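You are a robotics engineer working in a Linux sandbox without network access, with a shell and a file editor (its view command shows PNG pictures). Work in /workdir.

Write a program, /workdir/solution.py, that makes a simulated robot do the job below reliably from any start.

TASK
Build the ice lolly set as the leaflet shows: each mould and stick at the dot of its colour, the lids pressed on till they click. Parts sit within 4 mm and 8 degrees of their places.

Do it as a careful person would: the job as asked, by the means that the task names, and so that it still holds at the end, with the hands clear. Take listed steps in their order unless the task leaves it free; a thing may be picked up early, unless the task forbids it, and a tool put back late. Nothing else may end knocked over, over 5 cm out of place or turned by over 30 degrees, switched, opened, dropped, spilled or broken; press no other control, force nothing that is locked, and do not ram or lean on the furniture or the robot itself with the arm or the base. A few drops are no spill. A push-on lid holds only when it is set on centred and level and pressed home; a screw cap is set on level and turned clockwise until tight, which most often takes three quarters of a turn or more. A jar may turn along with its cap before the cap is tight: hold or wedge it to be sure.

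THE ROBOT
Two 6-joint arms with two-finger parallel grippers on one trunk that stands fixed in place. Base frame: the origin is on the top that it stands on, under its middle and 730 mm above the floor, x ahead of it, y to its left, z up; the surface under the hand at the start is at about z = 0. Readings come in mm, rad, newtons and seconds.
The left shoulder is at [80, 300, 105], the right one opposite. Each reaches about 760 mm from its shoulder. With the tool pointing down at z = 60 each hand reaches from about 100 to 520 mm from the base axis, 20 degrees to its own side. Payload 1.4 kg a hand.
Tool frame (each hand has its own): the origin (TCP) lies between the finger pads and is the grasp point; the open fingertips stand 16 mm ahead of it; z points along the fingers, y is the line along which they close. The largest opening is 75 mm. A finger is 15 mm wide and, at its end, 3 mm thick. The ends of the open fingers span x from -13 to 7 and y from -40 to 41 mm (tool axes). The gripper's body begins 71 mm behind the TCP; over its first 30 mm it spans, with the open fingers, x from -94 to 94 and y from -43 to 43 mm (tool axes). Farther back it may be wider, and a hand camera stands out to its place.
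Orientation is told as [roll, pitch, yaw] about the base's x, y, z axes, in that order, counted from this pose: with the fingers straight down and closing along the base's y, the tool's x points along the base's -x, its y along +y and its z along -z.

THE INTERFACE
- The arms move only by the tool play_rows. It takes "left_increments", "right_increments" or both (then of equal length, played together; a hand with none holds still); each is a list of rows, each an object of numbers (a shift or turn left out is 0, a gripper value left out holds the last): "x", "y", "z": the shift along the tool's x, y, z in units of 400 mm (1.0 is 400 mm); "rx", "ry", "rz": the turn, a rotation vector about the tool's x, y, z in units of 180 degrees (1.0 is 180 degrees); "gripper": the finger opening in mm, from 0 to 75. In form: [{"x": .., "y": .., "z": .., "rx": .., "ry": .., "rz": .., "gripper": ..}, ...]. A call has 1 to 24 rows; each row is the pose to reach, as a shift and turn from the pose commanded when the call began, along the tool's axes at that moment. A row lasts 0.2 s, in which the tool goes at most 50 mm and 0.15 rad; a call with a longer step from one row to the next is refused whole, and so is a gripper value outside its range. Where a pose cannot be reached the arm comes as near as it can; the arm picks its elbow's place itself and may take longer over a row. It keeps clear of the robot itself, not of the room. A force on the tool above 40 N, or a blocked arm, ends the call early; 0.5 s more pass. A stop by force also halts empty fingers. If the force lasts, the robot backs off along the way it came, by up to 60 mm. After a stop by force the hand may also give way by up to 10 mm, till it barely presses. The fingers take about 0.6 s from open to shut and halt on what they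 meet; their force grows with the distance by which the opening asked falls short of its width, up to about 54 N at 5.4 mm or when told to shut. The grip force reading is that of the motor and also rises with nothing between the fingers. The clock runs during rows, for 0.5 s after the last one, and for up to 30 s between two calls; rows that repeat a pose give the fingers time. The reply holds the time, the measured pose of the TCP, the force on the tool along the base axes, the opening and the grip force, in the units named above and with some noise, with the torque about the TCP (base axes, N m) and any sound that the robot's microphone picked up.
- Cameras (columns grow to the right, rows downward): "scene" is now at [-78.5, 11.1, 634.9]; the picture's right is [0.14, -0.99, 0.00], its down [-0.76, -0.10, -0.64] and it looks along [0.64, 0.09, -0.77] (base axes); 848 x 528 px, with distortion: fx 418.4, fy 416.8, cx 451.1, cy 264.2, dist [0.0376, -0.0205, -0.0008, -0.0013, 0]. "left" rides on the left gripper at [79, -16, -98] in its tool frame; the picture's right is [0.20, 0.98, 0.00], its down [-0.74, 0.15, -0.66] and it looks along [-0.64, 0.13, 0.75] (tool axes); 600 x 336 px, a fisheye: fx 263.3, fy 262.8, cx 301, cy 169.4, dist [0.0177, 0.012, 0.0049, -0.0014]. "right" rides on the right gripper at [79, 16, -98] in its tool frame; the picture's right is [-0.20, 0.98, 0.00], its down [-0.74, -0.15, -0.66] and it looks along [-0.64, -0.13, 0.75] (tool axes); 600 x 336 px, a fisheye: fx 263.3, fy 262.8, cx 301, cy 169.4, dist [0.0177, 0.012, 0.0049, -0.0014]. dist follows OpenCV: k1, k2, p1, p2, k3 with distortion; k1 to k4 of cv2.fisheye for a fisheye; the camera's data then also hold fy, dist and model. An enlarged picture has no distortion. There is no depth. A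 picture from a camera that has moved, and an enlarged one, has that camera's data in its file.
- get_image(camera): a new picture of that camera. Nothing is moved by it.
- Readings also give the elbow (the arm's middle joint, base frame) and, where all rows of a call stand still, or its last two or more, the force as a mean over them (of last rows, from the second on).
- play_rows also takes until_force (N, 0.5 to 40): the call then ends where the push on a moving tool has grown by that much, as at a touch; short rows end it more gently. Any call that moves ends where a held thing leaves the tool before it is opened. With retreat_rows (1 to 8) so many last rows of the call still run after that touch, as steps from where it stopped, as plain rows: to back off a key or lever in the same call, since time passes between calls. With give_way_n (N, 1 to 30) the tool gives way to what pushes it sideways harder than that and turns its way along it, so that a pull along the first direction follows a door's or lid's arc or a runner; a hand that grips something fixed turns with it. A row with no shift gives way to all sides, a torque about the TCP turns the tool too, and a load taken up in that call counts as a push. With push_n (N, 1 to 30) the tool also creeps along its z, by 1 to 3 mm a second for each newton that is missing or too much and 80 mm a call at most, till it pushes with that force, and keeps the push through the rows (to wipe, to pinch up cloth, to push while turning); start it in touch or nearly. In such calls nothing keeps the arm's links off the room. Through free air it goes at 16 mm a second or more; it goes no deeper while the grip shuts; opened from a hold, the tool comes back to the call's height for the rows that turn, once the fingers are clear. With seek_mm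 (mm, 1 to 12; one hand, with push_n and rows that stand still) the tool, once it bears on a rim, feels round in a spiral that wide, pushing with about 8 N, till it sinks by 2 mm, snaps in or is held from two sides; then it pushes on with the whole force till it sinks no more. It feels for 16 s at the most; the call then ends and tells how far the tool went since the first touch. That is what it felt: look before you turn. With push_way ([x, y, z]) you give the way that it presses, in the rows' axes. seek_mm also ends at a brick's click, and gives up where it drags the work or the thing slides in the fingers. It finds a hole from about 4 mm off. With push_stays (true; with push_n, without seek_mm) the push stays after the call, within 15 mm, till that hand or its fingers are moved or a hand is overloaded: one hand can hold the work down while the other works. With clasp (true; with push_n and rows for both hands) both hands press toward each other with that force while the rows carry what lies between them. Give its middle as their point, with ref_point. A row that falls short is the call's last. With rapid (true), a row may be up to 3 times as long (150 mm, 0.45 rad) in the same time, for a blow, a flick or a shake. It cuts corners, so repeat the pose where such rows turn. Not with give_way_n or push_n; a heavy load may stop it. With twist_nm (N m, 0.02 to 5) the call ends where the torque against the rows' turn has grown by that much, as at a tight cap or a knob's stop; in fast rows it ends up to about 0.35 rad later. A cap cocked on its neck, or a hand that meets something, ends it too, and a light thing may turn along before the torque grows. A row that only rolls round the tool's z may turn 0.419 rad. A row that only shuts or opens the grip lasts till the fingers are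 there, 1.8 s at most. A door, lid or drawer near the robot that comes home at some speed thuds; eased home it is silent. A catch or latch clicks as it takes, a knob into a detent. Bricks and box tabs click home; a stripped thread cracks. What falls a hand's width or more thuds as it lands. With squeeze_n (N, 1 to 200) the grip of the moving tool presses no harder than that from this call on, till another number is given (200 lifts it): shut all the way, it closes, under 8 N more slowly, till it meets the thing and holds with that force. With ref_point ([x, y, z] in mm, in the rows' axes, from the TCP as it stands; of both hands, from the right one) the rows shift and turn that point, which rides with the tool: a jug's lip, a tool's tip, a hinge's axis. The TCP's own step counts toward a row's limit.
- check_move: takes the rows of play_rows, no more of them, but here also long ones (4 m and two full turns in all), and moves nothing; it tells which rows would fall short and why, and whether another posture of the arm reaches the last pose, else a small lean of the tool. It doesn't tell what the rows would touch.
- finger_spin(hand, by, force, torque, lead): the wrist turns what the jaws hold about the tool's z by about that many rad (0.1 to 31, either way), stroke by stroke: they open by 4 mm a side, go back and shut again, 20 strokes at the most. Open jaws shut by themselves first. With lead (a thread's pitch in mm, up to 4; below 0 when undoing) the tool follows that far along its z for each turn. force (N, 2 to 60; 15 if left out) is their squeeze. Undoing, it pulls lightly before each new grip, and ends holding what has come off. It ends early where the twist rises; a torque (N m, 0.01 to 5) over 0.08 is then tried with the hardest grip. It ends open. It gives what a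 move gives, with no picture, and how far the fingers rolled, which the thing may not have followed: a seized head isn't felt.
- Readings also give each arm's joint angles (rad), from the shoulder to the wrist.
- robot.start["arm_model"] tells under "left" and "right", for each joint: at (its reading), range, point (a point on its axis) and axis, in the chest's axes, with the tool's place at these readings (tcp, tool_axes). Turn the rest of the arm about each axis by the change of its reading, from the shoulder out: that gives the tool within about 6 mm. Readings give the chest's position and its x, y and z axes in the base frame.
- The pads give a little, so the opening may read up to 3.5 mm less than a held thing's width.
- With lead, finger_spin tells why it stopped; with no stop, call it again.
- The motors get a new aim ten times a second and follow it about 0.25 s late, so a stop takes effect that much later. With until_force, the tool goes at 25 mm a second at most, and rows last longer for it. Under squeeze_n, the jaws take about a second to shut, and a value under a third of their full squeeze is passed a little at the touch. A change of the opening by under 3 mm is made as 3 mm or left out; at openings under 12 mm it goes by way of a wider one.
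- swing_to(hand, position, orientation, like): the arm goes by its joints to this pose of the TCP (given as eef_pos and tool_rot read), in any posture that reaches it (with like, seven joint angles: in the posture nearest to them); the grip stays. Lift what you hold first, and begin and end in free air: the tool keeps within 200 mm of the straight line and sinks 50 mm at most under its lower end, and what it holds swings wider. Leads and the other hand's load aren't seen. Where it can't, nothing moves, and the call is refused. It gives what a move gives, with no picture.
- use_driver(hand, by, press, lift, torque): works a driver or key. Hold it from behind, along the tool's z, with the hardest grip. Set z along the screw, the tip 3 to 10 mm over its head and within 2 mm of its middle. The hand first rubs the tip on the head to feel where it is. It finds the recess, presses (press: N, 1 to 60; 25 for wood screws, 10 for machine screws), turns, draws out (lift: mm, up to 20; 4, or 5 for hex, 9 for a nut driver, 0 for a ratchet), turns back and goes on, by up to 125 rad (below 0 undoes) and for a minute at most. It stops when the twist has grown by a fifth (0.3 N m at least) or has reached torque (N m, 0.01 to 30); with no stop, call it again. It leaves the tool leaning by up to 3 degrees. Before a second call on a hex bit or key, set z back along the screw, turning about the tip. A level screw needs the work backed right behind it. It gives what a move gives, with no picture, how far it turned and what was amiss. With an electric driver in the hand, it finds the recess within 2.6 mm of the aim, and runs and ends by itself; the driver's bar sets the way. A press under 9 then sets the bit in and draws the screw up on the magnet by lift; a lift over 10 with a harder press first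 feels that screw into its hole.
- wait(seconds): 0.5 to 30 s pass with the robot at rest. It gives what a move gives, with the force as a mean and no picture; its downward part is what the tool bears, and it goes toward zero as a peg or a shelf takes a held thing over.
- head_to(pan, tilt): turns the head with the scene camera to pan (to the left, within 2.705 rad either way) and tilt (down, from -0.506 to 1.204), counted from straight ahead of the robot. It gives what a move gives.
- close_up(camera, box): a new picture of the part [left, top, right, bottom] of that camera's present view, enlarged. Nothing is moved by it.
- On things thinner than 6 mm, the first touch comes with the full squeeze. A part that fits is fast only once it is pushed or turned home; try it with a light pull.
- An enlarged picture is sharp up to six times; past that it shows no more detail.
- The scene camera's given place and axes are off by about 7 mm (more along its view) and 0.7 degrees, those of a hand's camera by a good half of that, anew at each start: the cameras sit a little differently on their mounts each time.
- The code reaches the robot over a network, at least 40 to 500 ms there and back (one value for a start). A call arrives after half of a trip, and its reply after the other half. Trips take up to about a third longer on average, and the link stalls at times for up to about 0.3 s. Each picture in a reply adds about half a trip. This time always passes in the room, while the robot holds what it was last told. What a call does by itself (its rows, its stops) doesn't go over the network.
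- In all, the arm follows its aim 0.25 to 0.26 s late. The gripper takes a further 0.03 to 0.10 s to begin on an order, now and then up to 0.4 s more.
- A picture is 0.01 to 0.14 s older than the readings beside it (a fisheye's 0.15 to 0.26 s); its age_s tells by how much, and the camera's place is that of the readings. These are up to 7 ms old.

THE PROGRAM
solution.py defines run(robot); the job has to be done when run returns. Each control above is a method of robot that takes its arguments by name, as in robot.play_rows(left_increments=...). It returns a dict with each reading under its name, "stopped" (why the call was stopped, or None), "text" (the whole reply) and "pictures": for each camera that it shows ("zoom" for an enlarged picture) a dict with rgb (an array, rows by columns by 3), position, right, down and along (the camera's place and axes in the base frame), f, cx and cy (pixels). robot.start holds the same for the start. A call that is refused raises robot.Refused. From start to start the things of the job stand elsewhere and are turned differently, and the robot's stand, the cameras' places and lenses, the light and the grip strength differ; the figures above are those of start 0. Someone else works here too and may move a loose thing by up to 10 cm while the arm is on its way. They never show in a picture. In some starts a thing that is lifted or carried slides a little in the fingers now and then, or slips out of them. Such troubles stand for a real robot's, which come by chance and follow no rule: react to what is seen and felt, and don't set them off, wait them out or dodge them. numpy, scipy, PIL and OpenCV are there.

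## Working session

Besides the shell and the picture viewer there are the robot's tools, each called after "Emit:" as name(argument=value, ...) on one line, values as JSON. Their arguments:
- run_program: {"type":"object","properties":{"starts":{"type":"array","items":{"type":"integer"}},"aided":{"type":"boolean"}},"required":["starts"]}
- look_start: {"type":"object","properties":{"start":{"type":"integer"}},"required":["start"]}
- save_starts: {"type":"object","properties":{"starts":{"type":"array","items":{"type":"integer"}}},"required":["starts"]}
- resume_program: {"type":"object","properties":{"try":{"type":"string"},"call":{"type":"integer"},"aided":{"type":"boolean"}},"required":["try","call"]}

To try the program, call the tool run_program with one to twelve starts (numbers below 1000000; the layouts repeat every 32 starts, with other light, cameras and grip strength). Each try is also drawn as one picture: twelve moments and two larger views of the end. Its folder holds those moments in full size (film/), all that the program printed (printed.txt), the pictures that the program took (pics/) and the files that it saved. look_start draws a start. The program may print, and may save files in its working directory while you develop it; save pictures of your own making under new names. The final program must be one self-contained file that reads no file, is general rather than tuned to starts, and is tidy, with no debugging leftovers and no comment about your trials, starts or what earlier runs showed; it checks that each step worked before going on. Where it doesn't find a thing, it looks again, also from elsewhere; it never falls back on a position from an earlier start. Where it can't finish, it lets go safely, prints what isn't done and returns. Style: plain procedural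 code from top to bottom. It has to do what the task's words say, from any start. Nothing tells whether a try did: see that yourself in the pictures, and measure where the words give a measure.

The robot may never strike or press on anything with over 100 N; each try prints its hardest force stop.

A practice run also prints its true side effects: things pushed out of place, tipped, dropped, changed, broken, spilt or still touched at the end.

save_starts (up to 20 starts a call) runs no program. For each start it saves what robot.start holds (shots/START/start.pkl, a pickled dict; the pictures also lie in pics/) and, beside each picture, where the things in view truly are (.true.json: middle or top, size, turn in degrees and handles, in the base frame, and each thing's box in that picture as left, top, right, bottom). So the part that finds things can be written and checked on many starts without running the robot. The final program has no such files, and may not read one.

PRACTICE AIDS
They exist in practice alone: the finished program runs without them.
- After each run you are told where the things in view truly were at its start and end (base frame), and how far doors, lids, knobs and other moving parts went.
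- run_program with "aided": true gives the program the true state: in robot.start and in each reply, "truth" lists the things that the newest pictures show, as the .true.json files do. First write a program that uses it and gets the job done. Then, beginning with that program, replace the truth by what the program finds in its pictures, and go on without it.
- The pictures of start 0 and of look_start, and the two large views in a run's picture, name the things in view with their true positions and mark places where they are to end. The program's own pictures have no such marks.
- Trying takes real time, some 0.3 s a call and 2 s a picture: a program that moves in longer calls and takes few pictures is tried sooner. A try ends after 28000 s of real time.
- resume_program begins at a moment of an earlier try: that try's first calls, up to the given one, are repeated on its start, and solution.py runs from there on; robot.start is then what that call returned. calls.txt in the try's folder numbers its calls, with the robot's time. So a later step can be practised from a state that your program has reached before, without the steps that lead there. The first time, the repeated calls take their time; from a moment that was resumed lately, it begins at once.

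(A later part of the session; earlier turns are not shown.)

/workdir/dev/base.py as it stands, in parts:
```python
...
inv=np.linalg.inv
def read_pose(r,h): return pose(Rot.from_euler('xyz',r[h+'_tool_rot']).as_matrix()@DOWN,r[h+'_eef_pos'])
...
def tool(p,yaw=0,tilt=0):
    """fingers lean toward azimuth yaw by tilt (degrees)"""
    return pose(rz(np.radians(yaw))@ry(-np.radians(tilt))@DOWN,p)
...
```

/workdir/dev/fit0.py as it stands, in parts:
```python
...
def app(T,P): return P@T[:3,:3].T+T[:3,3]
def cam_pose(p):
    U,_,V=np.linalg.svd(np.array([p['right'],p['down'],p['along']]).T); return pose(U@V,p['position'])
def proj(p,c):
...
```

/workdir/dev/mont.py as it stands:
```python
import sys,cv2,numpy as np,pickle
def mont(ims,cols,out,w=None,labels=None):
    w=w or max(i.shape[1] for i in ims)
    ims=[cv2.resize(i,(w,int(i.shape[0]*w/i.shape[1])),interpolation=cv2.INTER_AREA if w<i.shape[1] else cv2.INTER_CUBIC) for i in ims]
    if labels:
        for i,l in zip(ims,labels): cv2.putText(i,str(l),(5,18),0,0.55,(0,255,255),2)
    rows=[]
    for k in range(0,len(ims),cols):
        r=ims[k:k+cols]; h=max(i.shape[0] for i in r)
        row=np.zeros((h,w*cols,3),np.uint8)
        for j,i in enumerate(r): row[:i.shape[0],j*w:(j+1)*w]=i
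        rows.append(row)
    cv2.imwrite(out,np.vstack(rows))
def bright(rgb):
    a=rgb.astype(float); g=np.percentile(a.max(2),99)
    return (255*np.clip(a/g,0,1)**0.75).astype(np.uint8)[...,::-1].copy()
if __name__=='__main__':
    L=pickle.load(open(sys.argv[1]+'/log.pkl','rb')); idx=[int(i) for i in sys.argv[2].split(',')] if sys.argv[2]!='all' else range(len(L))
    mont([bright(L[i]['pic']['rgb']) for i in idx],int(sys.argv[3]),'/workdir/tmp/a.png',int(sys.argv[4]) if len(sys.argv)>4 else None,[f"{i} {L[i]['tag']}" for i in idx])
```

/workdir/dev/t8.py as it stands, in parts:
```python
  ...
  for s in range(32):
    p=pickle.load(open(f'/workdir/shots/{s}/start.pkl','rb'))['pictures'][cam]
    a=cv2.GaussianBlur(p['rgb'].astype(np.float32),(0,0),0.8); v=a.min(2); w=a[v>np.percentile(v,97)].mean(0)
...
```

View /workdir/tmp/a.png

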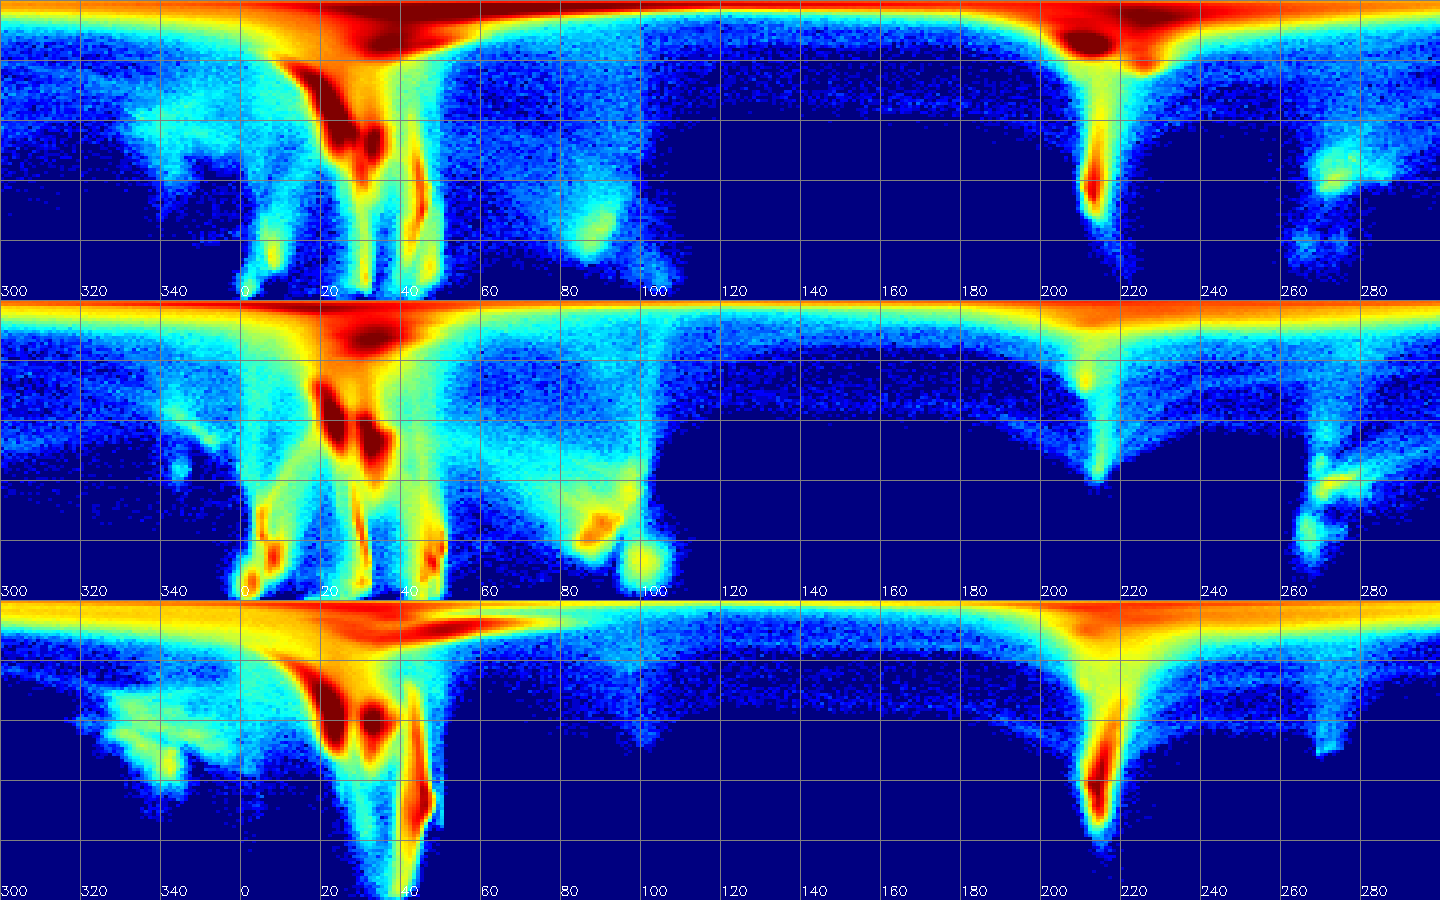

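```bash
mkdir -p /workdir/src; cd /workdir/src; cat > p1_geometry.py <<'EOF'
"""Builds the ice lolly set: end frames, deck, moulds, lids, sticks and filler, in the leaflet's order.

Every thing has a small shape model whose edges are fitted to the pictures. The stand's base also
serves to calibrate the scene camera and both arms. Lengths are in mm, angles in rad, and a pose is
a 4 x 4 matrix in the robot's base frame.
"""
from types import SimpleNamespace as Record

import cv2
import numpy as np
from numpy.linalg import inv, norm
from scipy.optimize import least_squares

# ---------------------------------------------------------------- poses

DEG = np.pi / 180
X, Y, Z = np.eye(3)


def pose(place=(0, 0, 0), turn=(0, 0, 0)):
    """The pose at this place, turned by this rotation vector."""
    out = np.eye(4)
    out[:3, :3] = cv2.Rodrigues(np.array(turn, float))[0]
    out[:3, 3] = place
    return out


def spin(axis, angle):
    return pose(turn=axis * angle)


def raised(T, height):
    return pose(Z * height) @ T


def turn_of(T):
    """The rotation vector of a pose."""
    return cv2.Rodrigues(np.ascontiguousarray(T[:3, :3]))[0].ravel()


def carry(T, points):
    return np.asarray(points, float) @ T[:3, :3].T + T[:3, 3]


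def unit(v):
    return v / (norm(v, axis=-1, keepdims=True) + 1e-12)


def nudge(frame, step):
    """The motion that shifts and turns by the six numbers of step, along the axes of frame."""
    return frame @ pose(step[:3], step[3:]) @ inv(frame)


def offset(frame, motion):
    """The six numbers of a motion along the axes of frame: the inverse of nudge."""
    local = inv(frame) @ motion @ frame
    return np.r_[local[:3, 3], turn_of(local)]


def blend(A, B, share):
    """The pose at this share of the straight way from A to B."""
    out = A @ pose(turn=turn_of(inv(A) @ B) * share)
    out[:3, 3] = A[:3, 3] + (B[:3, 3] - A[:3, 3]) * share
    return out


def gap_between(A, B):
    """Distance and angle between two poses."""
    return norm(A[:3, 3] - B[:3, 3]), norm(turn_of(inv(A) @ B))


def heading(v):
    return np.arctan2(v[1], v[0])


def spread(shift, rise, tilt, yaw):
    """How far a pose may be off: sideways and up in mm, in tilt and yaw in degrees."""
    return np.array([shift, shift, rise, tilt * DEG, tilt * DEG, yaw * DEG])


EOF
cat > p2_shapes.py <<'EOF'
# ---------------------------------------------------------------- shapes

def oblong(z, width, length, radius=0.0, at=(0, 0), steps=3):
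    """A level ring of points: a rectangle with rounded corners."""
    points = []
    for k, (sx, sy) in enumerate([(1, 1), (-1, 1), (-1, -1), (1, -1)]):
        for a in (k + np.arange(steps + 1) / max(steps, 1)) * np.pi / 2:
            points.append([at[0] + sx * (width / 2 - radius) + radius * np.cos(a),
                           at[1] + sy * (length / 2 - radius) + radius * np.sin(a), z])
    return np.array(points)


def square(z, width, length, at=(0, 0)):
    return oblong(z, width, length, 0, at, 0)


def circle(z, diameter, at=(0, 0), count=24):
    a = np.arange(count) * 2 * np.pi / count
    return np.stack([at[0] + diameter / 2 * np.cos(a), at[1] + diameter / 2 * np.sin(a), np.full(count, z)], 1)


def loft(rings, first=-Z, last=Z, caps=(True, True)):
    """A skin over rings, as edges (both ends, normals to the left and right) and triangles.

    first and last are the normals of the faces that adjoin the first and the last ring.
    """
    here = np.array(rings, float)
    onward = np.roll(here, -1, 1)
    count = here.shape[1]
    sides = unit(np.cross(onward[1:] - here[:-1], here[1:] - onward[:-1]))
    normals = np.concatenate([np.tile(first, (1, count, 1)), sides, np.tile(last, (1, count, 1))])
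    edges = [np.stack([here, onward, normals[1:], normals[:-1]], 2),
             np.stack([here[:-1], here[1:], np.roll(sides, 1, 1), sides], 2)]
    faces = [np.stack([here[:-1], onward[:-1], onward[1:]], 2), np.stack([here[:-1], onward[1:], here[1:]], 2)]
    for capped, ring in zip(caps, (here[0][::-1], here[-1])):
        if capped:
            faces.append(np.stack([np.tile(ring[0], (count - 2, 1)), ring[1:-1], ring[2:]], 1))
    return np.concatenate([e.reshape(-1, 4, 3) for e in edges]), np.concatenate([f.reshape(-1, 3, 3) for f in faces])


def boss(rings):
    """A hollow wall that stands on a level face."""
    return loft(rings, first=Z, caps=(False, False))


def block(low, high, width, length, at=(0, 0)):
    return loft([square(low, width, length, at), square(high, width, length, at)])


def filling(skin):
    """A skin that hides what lies behind it, but has no edges to look for."""
    return skin[0][:0], skin[1]


def shape(skins, boxes=()):
    """Skins for the pictures, and boxes (low, high, width, length, x, y) to keep clear of."""
    faces = np.concatenate([skin[1] for skin in skins])
    corners = np.unique(faces.reshape(-1, 3), axis=0)
    middle = (corners.min(0) + corners.max(0)) / 2
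    boxes = np.array([(tuple(b) + (0, 0))[:6] for b in boxes], float).reshape(-1, 6)
    return Record(edges=np.concatenate([skin[0] for skin in skins]), faces=faces, corners=corners, middle=middle,
                  radius=norm(corners - middle, axis=1).max(),
                  box_middles=np.c_[boxes[:, 4:], boxes[:, :2].mean(1)],
                  box_halves=np.c_[boxes[:, 2:4], boxes[:, 1] - boxes[:, 0]] / 2)


def plate(height, width, length, bevel):
    """A plate with rounded edges."""
    arc = np.linspace(0.05, np.pi / 2, 4)
    profile = [(bevel * (1 - np.cos(a)), bevel * np.sin(a)) for a in arc]
    profile += [(height - z, r) for z, r in profile[::-1]]
    return loft([oblong(z, width - 2 * (bevel - r), length - 2 * (bevel - r), r) for z, r in profile])


SEATS = [-100, -60, -20, 20, 60]     # along the base: the five moulds' rims, with the dots before them
SOCKETS = [-132, 132]
FILLER_SEAT = 102
DOT_ROW, PLATE = -33, 12


def base_shape():
    skins, boxes = [plate(PLATE, 296, 90, 2.8)], [(0, PLATE, 296, 90)]
    for x in SEATS:
        profile = [(PLATE, 25.7, 42.1, 3.6), (18, 25.7, 42.1, 3.6), (18, 23.5, 39.8, 2), (16, 19.6, 36, 0.5),
                   (PLATE, 19.6, 36, 0.5)]
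        skins.append(boss([oblong(*ring, (x, 0), 2) for ring in profile]))
    for x in SOCKETS:
        profile = [(PLATE, 16.7, 64.7, 4.5), (26, 16.7, 64.7, 4.5), (26, 11.5, 59.5, 1.5), (24.5, 8.55, 56.55, 0.3),
                   (PLATE, 8.55, 56.55, 0.3)]
        skins.append(boss([oblong(*ring, (x, 0), 2) for ring in profile]))
        boxes.append((PLATE, 26, 17, 65, x, 0))
    return shape(skins, boxes + [(PLATE, 18, 186, 42, -20, 0)])


SHAPES = {"base": base_shape(), "dot": shape([loft([circle(0, 12, count=12)])])}


def thing(kind, colour, T=None):
    return Record(kind=kind, colour=colour, shape=SHAPES[kind], T=T)


def middle_of(item):
    return carry(item.T, item.shape.middle)


EOF
cat > p3_arm.py <<'EOF'
# ---------------------------------------------------------------- the arms

SIDE = {"left": 1, "right": -1}
FINGERS_DOWN = spin(Y, np.pi)
# Joints here: shoulder yaw, shoulder pitch, elbow, wrist pitch, wrist swing, wrist roll.
JOINT_AXES = np.array([Z, Y, Y, Y, X, Z])
JOINT_LOW = np.array([-2.5, -1.535, 0.035, -1.535, -1.535, -2.059])
JOINT_HIGH = np.array([2.5, 2.059, 3.054, 1.535, 1.535, 2.059])
STIFFNESS = np.array([80, 80, 80, 10, 10, 10.0])                  # N m a rad
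PLAY = np.array([0.14, 0.03, 0.02, 0.04, 0.08, 0.05]) * DEG       # how far a link trails its motor
SAG = np.array([0, 0.05, 0.05, 0.35, 0.5, 0]) * DEG               # its bend for each N m of weight
LINK_MASSES = [(1, 1.2, (0, 0, 132)), (2, 1.0, (130, 0, 55)), (3, 0.45, (20, 0, -60)), (4, 0.4, (0, 0, -20)),
               (5, 0.6, (0, 0, -80))]


def link_poses(q, hand):
    """The poses of the six links and of the tool."""
    steps = [pose((60, 300 * SIDE[hand], 105), Z * q[0]), pose((20, 0, 0), Y * q[1]),
             pose((0, 0, 264), Y * (q[2] - np.pi / 2)), pose((245, 0, 60), Y * (q[3] - np.pi / 2)),
             pose((0, 0, -74), X * q[4]), spin(Z, q[5]), pose((-44, 0, -166.3), Y * np.pi)]
    for k in range(1, 7):
        steps[k] = steps[k - 1] @ steps[k]
    return np.array(steps)


def tool_pose(q, hand):
    return link_poses(q, hand)[6]


def joints_for(T, hand):
    """The joint angles that put the tool at T; out of reach, the elbow's lies beyond its range."""
    wrist = carry(T, (-44, 0, -166.3)) - (60, 300 * SIDE[hand], 105)
    yaw = heading(wrist)
    M = spin(Z, -yaw) @ T @ FINGERS_DOWN
    pitch = np.arctan2(M[0, 2], M[2, 2])
    out, up = np.hypot(wrist[0], wrist[1]) - 20 + 74 * np.sin(pitch), wrist[2] + 74 * np.cos(pitch)
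    forearm = np.hypot(245, 60)
    cosine = (out ** 2 + up ** 2 - 264 ** 2 - forearm ** 2) / (2 * 264 * forearm)
    bend = np.arccos(np.clip(cosine, -1, 1))
    shoulder = np.arctan2(out, up) - np.arctan2(forearm * np.sin(bend), 264 + forearm * np.cos(bend))
    elbow = bend + np.arctan2(60, 245) if cosine < 0.98 else -1.0
    return np.array([yaw, shoulder, elbow, (pitch - shoulder - elbow) % (2 * np.pi) - np.pi,
                     np.arcsin(np.clip(-M[1, 2], -1, 1)), np.arctan2(M[1, 0], M[1, 1])])


def joint_room(q):
    """How far the joints are from their nearest end."""
    return min((q - JOINT_LOW).min(), (JOINT_HIGH - q).min())


def joint_torques(links, point, force):
    """The torques (N m) that a force at a point gives about the six joints."""
    axes = np.einsum("jab,jb->ja", links[:6, :3, :3], JOINT_AXES)
    return (np.cross(point - links[:6, :3, 3], force) * axes).sum(1) / 1000


def sag_at(q, hand):
    links = link_poses(q, hand)
    return SAG * sum(joint_torques(links, carry(links[k], at), -9.81 * mass * Z) * (np.arange(6) <= k)
                     for k, mass, at in LINK_MASSES)


def true_pose(arm):
    """Where the tool truly is: the readings, put right by the calibration and the last picture."""
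    return arm.fix @ tool_pose(arm.q + arm.zero + arm.trail + sag_at(arm.q, arm.hand), arm.hand)


def motor_angles(arm, T):
    """The readings at which the tool is truly at T, apart from the joints' play."""
    q = joints_for(inv(arm.fix) @ T, arm.hand) - arm.zero
    return q - sag_at(q, arm.hand)


def note_tool(arm, read):
    """Takes in a reading of the tool's pose."""
    q = joints_for(read, arm.hand)
    arm.trail = np.clip(arm.trail - (q - arm.q), -PLAY, PLAY)
    arm.q = q
    arm.T = true_pose(arm)
    if arm.held is not None:
        arm.held.T = arm.T @ arm.grasp


def read_tool(reply, hand):
    roll, pitch, yaw = reply[hand + "_tool_rot"]
    return pose(reply[hand + "_eef_pos"], Z * yaw) @ spin(Y, pitch) @ spin(X, roll) @ FINGERS_DOWN


def camera_pose(picture):
    u, _, v = np.linalg.svd(np.array([picture["right"], picture["down"], picture["along"]]).T)
    out = pose(picture["position"])
    out[:3, :3] = u @ v
    return out


def new_arm(start, hand):
    read = read_tool(start, hand)
    mount = inv(read) @ camera_pose(start["pictures"][hand])
    return Record(hand=hand, q=joints_for(read, hand), T=read, command=read, opening=start[hand + "_opening"],
                  zero=np.zeros(6), trail=np.zeros(6), fix=np.eye(4), told_mount=mount, mount=mount,
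                  held=None, grasp=None)


def leaning(place, yaw, tilt):
    """The tool at a place, its fingers leaning by tilt toward the heading yaw, the camera behind."""
    return pose(place, Z * yaw) @ spin(Y, -tilt) @ FINGERS_DOWN


EOF
cat > p4_vision.py <<'EOF'
# ---------------------------------------------------------------- pictures

# For each colour: the middle and half width of its hues, and its least and greatest saturation.
COLOURS = {"red": (4, 12, 0.58, 2), "orange": (28.5, 8.5, 0.68, 2), "yellow": (47, 9.5, 0.62, 2),
           "green": (97, 30, 0.42, 2), "purple": (275, 27, 0.33, 2), "blue": (215, 14, 0.38, 2),
           "pink": (337, 22, 0.22, 0.7), "wood": (33.5, 4.5, 0.3, 0.72), "table": (20, 9, 0.2, 0.62)}
LOLLIES = ["purple", "yellow", "red", "orange", "green"]


def likeness(image, colour):
    """For each pixel, from 0 to 1, how much it is of this colour."""
    hue, saturation, value = np.moveaxis(cv2.cvtColor(image, cv2.COLOR_RGB2HSV), -1, 0)
    if colour == "white":
        return np.clip((0.25 - saturation) / 0.1, 0, 1) * np.clip((value - 0.25) / 0.25, 0, 1)
    if colour == "grey":
        return np.clip((0.3 - saturation) / 0.1, 0, 1)
    middle, width, least, most = COLOURS[colour]
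    off = np.abs((hue - middle + 180) % 360 - 180)
    return (np.clip((width - off) / 3 + 0.5, 0, 1) * np.clip((saturation - least) / 0.1 + 0.5, 0, 1)
            * np.clip((most - saturation) / 0.1 + 0.5, 0, 1) * np.clip((value - 0.03) / 0.05, 0, 1))


def project(view, points):
    """The pixels of points that are given in the camera's axes."""
    lens, k = view.lens, view.lens.get("dist")
    if lens.get("model") == "fisheye":
        out = np.hypot(points[..., 0], points[..., 1]) + 1e-9
        angle = np.minimum(np.arctan2(out, points[..., 2]), 1.8)
        scale = angle * np.polyval(np.r_[k[::-1], 1], angle ** 2) / out
        x, y = points[..., 0] * scale, points[..., 1] * scale
    else:
        depth = np.maximum(points[..., 2], 1.0)
        x, y = points[..., 0] / depth, points[..., 1] / depth
        if k is not None:
            r2 = np.minimum(x * x + y * y, 2.5)
            scale = 1 + k[0] * r2 + k[1] * r2 ** 2 + k[4] * r2 ** 3
            x, y = (x * scale + 2 * k[2] * x * y + k[3] * (r2 + 2 * x * x),
                    y * scale + 2 * k[3] * x * y + k[2] * (r2 + 2 * y * y))
    return np.stack([lens["f"] * x + lens["cx"], lens.get("fy", lens["f"]) * y + lens["cy"]], -1)


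def pixels(view, points):
    return project(view, carry(inv(view.T), points))


def in_picture(view, uv, border=4):
    rows, columns = view.image.shape[:2]
    return (uv >= border).all(-1) & (uv[..., 0] < columns - border) & (uv[..., 1] < rows - border)


def colours_at(view, uv):
    uv = uv.astype(np.float32)
    return cv2.remap(view.image, uv[..., 0], uv[..., 1], cv2.INTER_LINEAR, borderMode=cv2.BORDER_REPLICATE)


def sight_line(view, uv):
    """The direction in which the camera sees this pixel."""
    lens, ray = view.lens, Z.copy()
    for _ in range(12):
        at = project(view, ray)
        slope = np.stack([project(view, ray + 1e-4 * axis) - at for axis in (X, Y)], 1) / 1e-4
        ray[:2] += np.linalg.solve(slope, uv - at)
    return view.T[:3, :3] @ unit(ray)


def at_height(view, uv, z):
    ray = sight_line(view, uv)
    return view.T[:3, 3] + ray * (z - view.T[2, 3]) / min(ray[2], -0.05)


def new_view(job, camera, picture):
    """A picture with its colour cast taken out, and where its camera truly was."""
    image = cv2.GaussianBlur(picture["rgb"].astype(np.float32), (0, 0), 0.8)
    if camera not in job.white:
        darkest = image.min(2)
        job.white[camera] = image[darkest > np.percentile(darkest, 97)].mean(0)
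    view = Record(camera=camera, lens={k: v for k, v in picture.items() if k != "rgb"}, image=image / job.white[camera])
    if camera == "scene":
        view.T = job.scene_fix @ camera_pose(picture)
    else:
        arm = job.arms[camera]
        note_tool(arm, camera_pose(picture) @ inv(arm.told_mount))
        view.T = arm.T @ arm.mount
    view.robot = robot_bodies(job)
    job.lenses.setdefault(camera, view)
    return view


def wide_view(job, camera):
    return new_view(job, camera, job.robot.get_image(camera=camera)["pictures"][camera])


def close_view(job, camera, points, border=6):
    """An enlarged picture of the part of the camera's view that holds these points."""
    whole = job.lenses[camera]
    T = job.scene_T if camera == "scene" else job.arms[camera].T @ job.arms[camera].mount
    uv = project(whole, carry(inv(T), points))
    size = np.array(whole.image.shape[1::-1])
    low, high = np.clip(uv.min(0) - border, 0, size), np.clip(uv.max(0) + border, 0, size)
    half = np.maximum((high - low) / 2, size / 11 if camera == "scene" else 36)
    middle = np.clip((low + high) / 2, half, size - half)
    box = [int(round(v)) for v in (*(middle - half), *(middle + half))]
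    return new_view(job, camera, job.robot.close_up(camera=camera, box=box)["pictures"]["zoom"])


# ---------------------------------------------------------------- fitting shapes to pictures

def behind(view, points, things, slack=0.3):
    """Which points (in the camera's axes) lie behind one of the things."""
    out = np.zeros(len(points), bool)
    far = norm(points, axis=1)
    rays = (points / far[:, None]).astype(np.float32)
    to_camera = inv(view.T)
    for item in things:
        M = to_camera @ item.T
        middle = carry(M, item.shape.middle)
        along = rays @ middle
        near = np.flatnonzero(~out & (middle @ middle - along ** 2 < item.shape.radius ** 2)
                              & (far > along - item.shape.radius))
        if len(near):
            a, b, c = np.moveaxis(carry(M, item.shape.faces), 1, 0)
            planes = np.array([np.cross(a, b), np.cross(b, c), np.cross(c, a)])
            volume = (planes[0] * c).sum(1)
            facing = volume < -1e-6
            sides = rays[near] @ planes[:, facing].transpose(0, 2, 1).astype(np.float32)
            inside = (sides <= 0).all(0) & (sides.sum(0) * (far[near, None] - slack) < volume[facing])
            out[near] = inside.any(1)
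    return out


def edge_points(view, item, scene, spacing):
    """Points along the edges of the item that this view shows, with their normals in the picture."""
    M = inv(view.T) @ item.T
    edges = item.shape.edges
    start, end = carry(M, edges[:, 0]), carry(M, edges[:, 1])
    left, right = edges[:, 2] @ M[:3, :3].T, edges[:, 3] @ M[:3, :3].T
    left_seen, right_seen = (left * start).sum(1) < 0, (right * start).sum(1) < 0
    convex = (np.cross(left, right) * (end - start)).sum(1) > -1e-6
    outline = (left_seen != right_seen) & convex
    crease = left_seen & right_seen & ((left * right).sum(1) < 0.8)
    length = np.minimum(norm(project(view, end) - project(view, start), axis=1), 1500)
    count = np.where((outline | crease) & (start[:, 2] > 15) & (end[:, 2] > 15), length / spacing + 0.6, 0).astype(int)
    k = np.repeat(np.arange(len(edges)), count)
    share = (np.arange(len(k)) - np.repeat(np.cumsum(count) - count, count) + 0.5) / count[k]
    points = start[k] + (end - start)[k] * share[:, None]
    keep = in_picture(view, project(view, points))
    points, k = points[keep], k[keep]
    keep = ~behind(view, points + 0.05 * (left + right)[k], [item] + [s for s in scene if s is not item] + view.robot)
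    points, k = points[keep], k[keep]
    uv = project(view, points)
    way = unit(end - start)[k] * np.where(left_seen[k], 1, -1)[:, None]
    along = unit(project(view, points + 0.01 * way) - uv)
    normal = np.stack([-along[:, 1], along[:, 0]], 1)
    slope = np.stack([((project(view, points + 0.01 * axis) - uv) * normal).sum(1) for axis in (X, Y, Z)], 1) / 0.01
    beyond = 20 * (points + 2.5 * slope / (slope ** 2).sum(1, keepdims=True))
    alike = behind(view, beyond, [item] + [s for s in scene if s.colour == item.colour and s is not item])
    return Record(points=carry(view.T, points), uv=uv, along=along, normal=normal, slope=slope @ view.T[:3, :3].T,
                  outline=outline[k] & ~alike, lighter=np.where(crease[k], (right - left)[k] @ view.T[2, :3], 0))


def seek_edges(view, found, colour, reach, rough):
    """For each edge point: how far along its normal the picture shows that edge, and how surely."""
    steps = np.arange(-int(2.5 * reach) - 6, int(2.5 * reach) + 7)
    across = found.uv[:, None] + steps[:, None] * found.normal[:, None]
    line = sum(colours_at(view, across + side * found.along[:, None]) for side in (-1.5, 0, 1.5)) / 3
    own = likeness(line, colour)
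    inner, outer = (own[:, :-6] + own[:, 1:-5]) / 2, (own[:, 6:] + own[:, 5:-1]) / 2
    if rough:
        change = np.maximum(inner - outer, 0) + 0.3 * (own[:, 2:-4] - own[:, 4:-2])
        sure = np.clip(2 * (inner - outer) - 0.3, 0, 1) * found.outline[:, None]
    else:
        step = line[:, 4:-2] - line[:, 2:-4]
        change = norm(step, axis=2)
        wrong_way = step.sum(2) * found.lighter[:, None] * (np.abs(found.lighter[:, None]) > 0.25) < 0
        fitting = np.where(found.outline[:, None], np.clip(0.15 + 1.5 * (inner - outer), 0, 1),
                           np.minimum(inner, outer) * np.where(wrong_way, 0.2, 0.7))
        sure = fitting * np.clip(change / (norm(line[:, 3:-3], axis=2) + 0.15) / 0.07 - 0.25, 0, 1)
    before, here, after = change[:, :-2], change[:, 1:-1], change[:, 2:]
    place = steps[4:-4] + np.clip(0.5 * (before - after) / np.minimum(before - 2 * here + after, -1e-9), -1, 1)
    sure = sure[:, 1:-1] * ((here > before) & (here >= after))
    best = (sure * np.sqrt(np.abs(here)) * np.exp(-0.5 * (place / reach) ** 2)).argmax(1)
    rows = np.arange(len(best))
    return place[rows, best], sure[rows, best]


def freedom(members, frame, doubt):
    """Things and views that may move as one, along the axes of frame, by about doubt."""
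    return Record(members=members, frame=frame.copy(), doubt=np.array(doubt, float), moved=np.zeros(6))


def fit(views, targets, freedoms, scene, reaches=(2, 1.2, 0.7, 0.4, 0.3), rough=()):
    """Moves the freedoms' members till the targets' edges lie on those of the views.

    Each round looks as far as its reach (mm); the rough rounds come first and go by colour alone.
    Each target gets its match (the share of its outline that was found) and how much of it was seen.
    """
    weight = np.concatenate([f.doubt for f in freedoms]) ** -2
    for number, reach in enumerate(tuple(rough) + tuple(reaches)):
        rows, tally = [(np.zeros((0, len(weight))),) + (np.zeros(0),) * 4], []
        for view in views:
            for item in targets:
                scale = view.lens["f"] / norm(middle_of(item) - view.T[:3, 3])
                spacing = np.clip(scale * item.shape.radius / 16, 3, 9) * (1.5 if number < len(rough) else 1)
                found = edge_points(view, item, scene, spacing)
                if len(found.uv) < 4:
                    continue
                window = np.clip(reach * scale, 1.0, 60)
                miss, sure = seek_edges(view, found, item.colour, window, number < len(rough))
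                slopes = []
                for f in freedoms:
                    sign = any(m is item for m in f.members) - any(m is view for m in f.members)
                    lever = np.cross(found.points - f.frame[:3, 3], found.slope)
                    slopes += [sign * found.slope @ f.frame[:3, :3], sign * lever @ f.frame[:3, :3]]
                noise = (0.4 ** 2 + (0.08 * scale) ** 2 + (0.25 * window) ** 2) * 20 / spacing
                rows.append((np.hstack(slopes), miss, sure, np.full(len(miss), noise), np.full(len(miss), window)))
                tally.append((item, found.outline, spacing / scale, 0.8 + 0.25 * scale))
        slopes, miss, sure, noise, window = (np.concatenate(column) for column in zip(*rows))
        moved, step = np.concatenate([f.moved for f in freedoms]), np.zeros(len(weight))
        for _ in range(5):
            trust = sure / noise / (1 + ((miss - slopes @ step) / window) ** 2) ** 2
            knowledge = slopes.T @ (slopes * trust[:, None])
            step = np.linalg.solve(knowledge + np.diag(weight), slopes.T @ (trust * miss) - weight * moved)
        for k, f in enumerate(freedoms):
            f.moved = f.moved + step[6 * k:6 * k + 6]
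            motion = nudge(f.frame, step[6 * k:6 * k + 6])
            f.frame = motion @ f.frame
            for member in f.members:
                member.T = motion @ member.T
    doubts = np.sqrt(np.diag(inv(knowledge + np.diag(weight))))
    for k, f in enumerate(freedoms):
        f.left = doubts[6 * k:6 * k + 6]
    left_over, first = np.abs(miss - slopes @ step), 0
    for item in targets:
        item.match, item.seen = 0.0, 0.0
    for item, outline, length, tolerance in tally:
        part = slice(first, first + len(outline))
        item.match += length * (outline & (left_over[part] < tolerance) & (sure[part] > 0.25)).sum()
        item.seen += length * outline.sum()
        first += len(outline)
    for item in targets:
        item.match /= max(item.seen, 10)
    return knowledge


EOF
cd ../dev; cat > t9.py <<'EOF'
from fit0 import *
import mont
L=pickle.load(open('/workdir/runs/007_start3/log.pkl','rb'))
ims=[]
for i in (1,2):
    p=L[i]['pic']; T=read_pose(L[i]['r'],'right'); C=cam_pose(p)
    # resample onto the tool's own plane, 4 px a mm
    a,b=np.meshgrid(np.arange(30,-260,-1/3),np.arange(-130,130,1/3))
    P=np.stack([b,0*a-20,a],-1) if i==1 else np.stack([0*a-20,b,a],-1)
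    uv=proj(p,app(inv(C)@T,P)).astype(np.float32); im=cv2.remap(mont.bright(p['rgb']),uv[...,0],uv[...,1],cv2.INTER_CUBIC)
    for z in range(20,-260,-20): x=int((30-z)*3); cv2.line(im,(x,0),(x,779),(0,0,255) if z==0 else (0,160,255),1); cv2.putText(im,str(z),(x,12),0,0.4,(0,0,200),1)
    for v in range(-120,130,20): y=int((v+130)*3); cv2.line(im,(0,y),(869,y),(0,0,255) if v==0 else (0,160,255),1); cv2.putText(im,str(v),(0,y),0,0.4,(0,0,200),1)
    ims.append(im)
mont.mont(ims,2,'/workdir/tmp/a.png')
EOF
python3 t9.py
```

```text
(no output)
```

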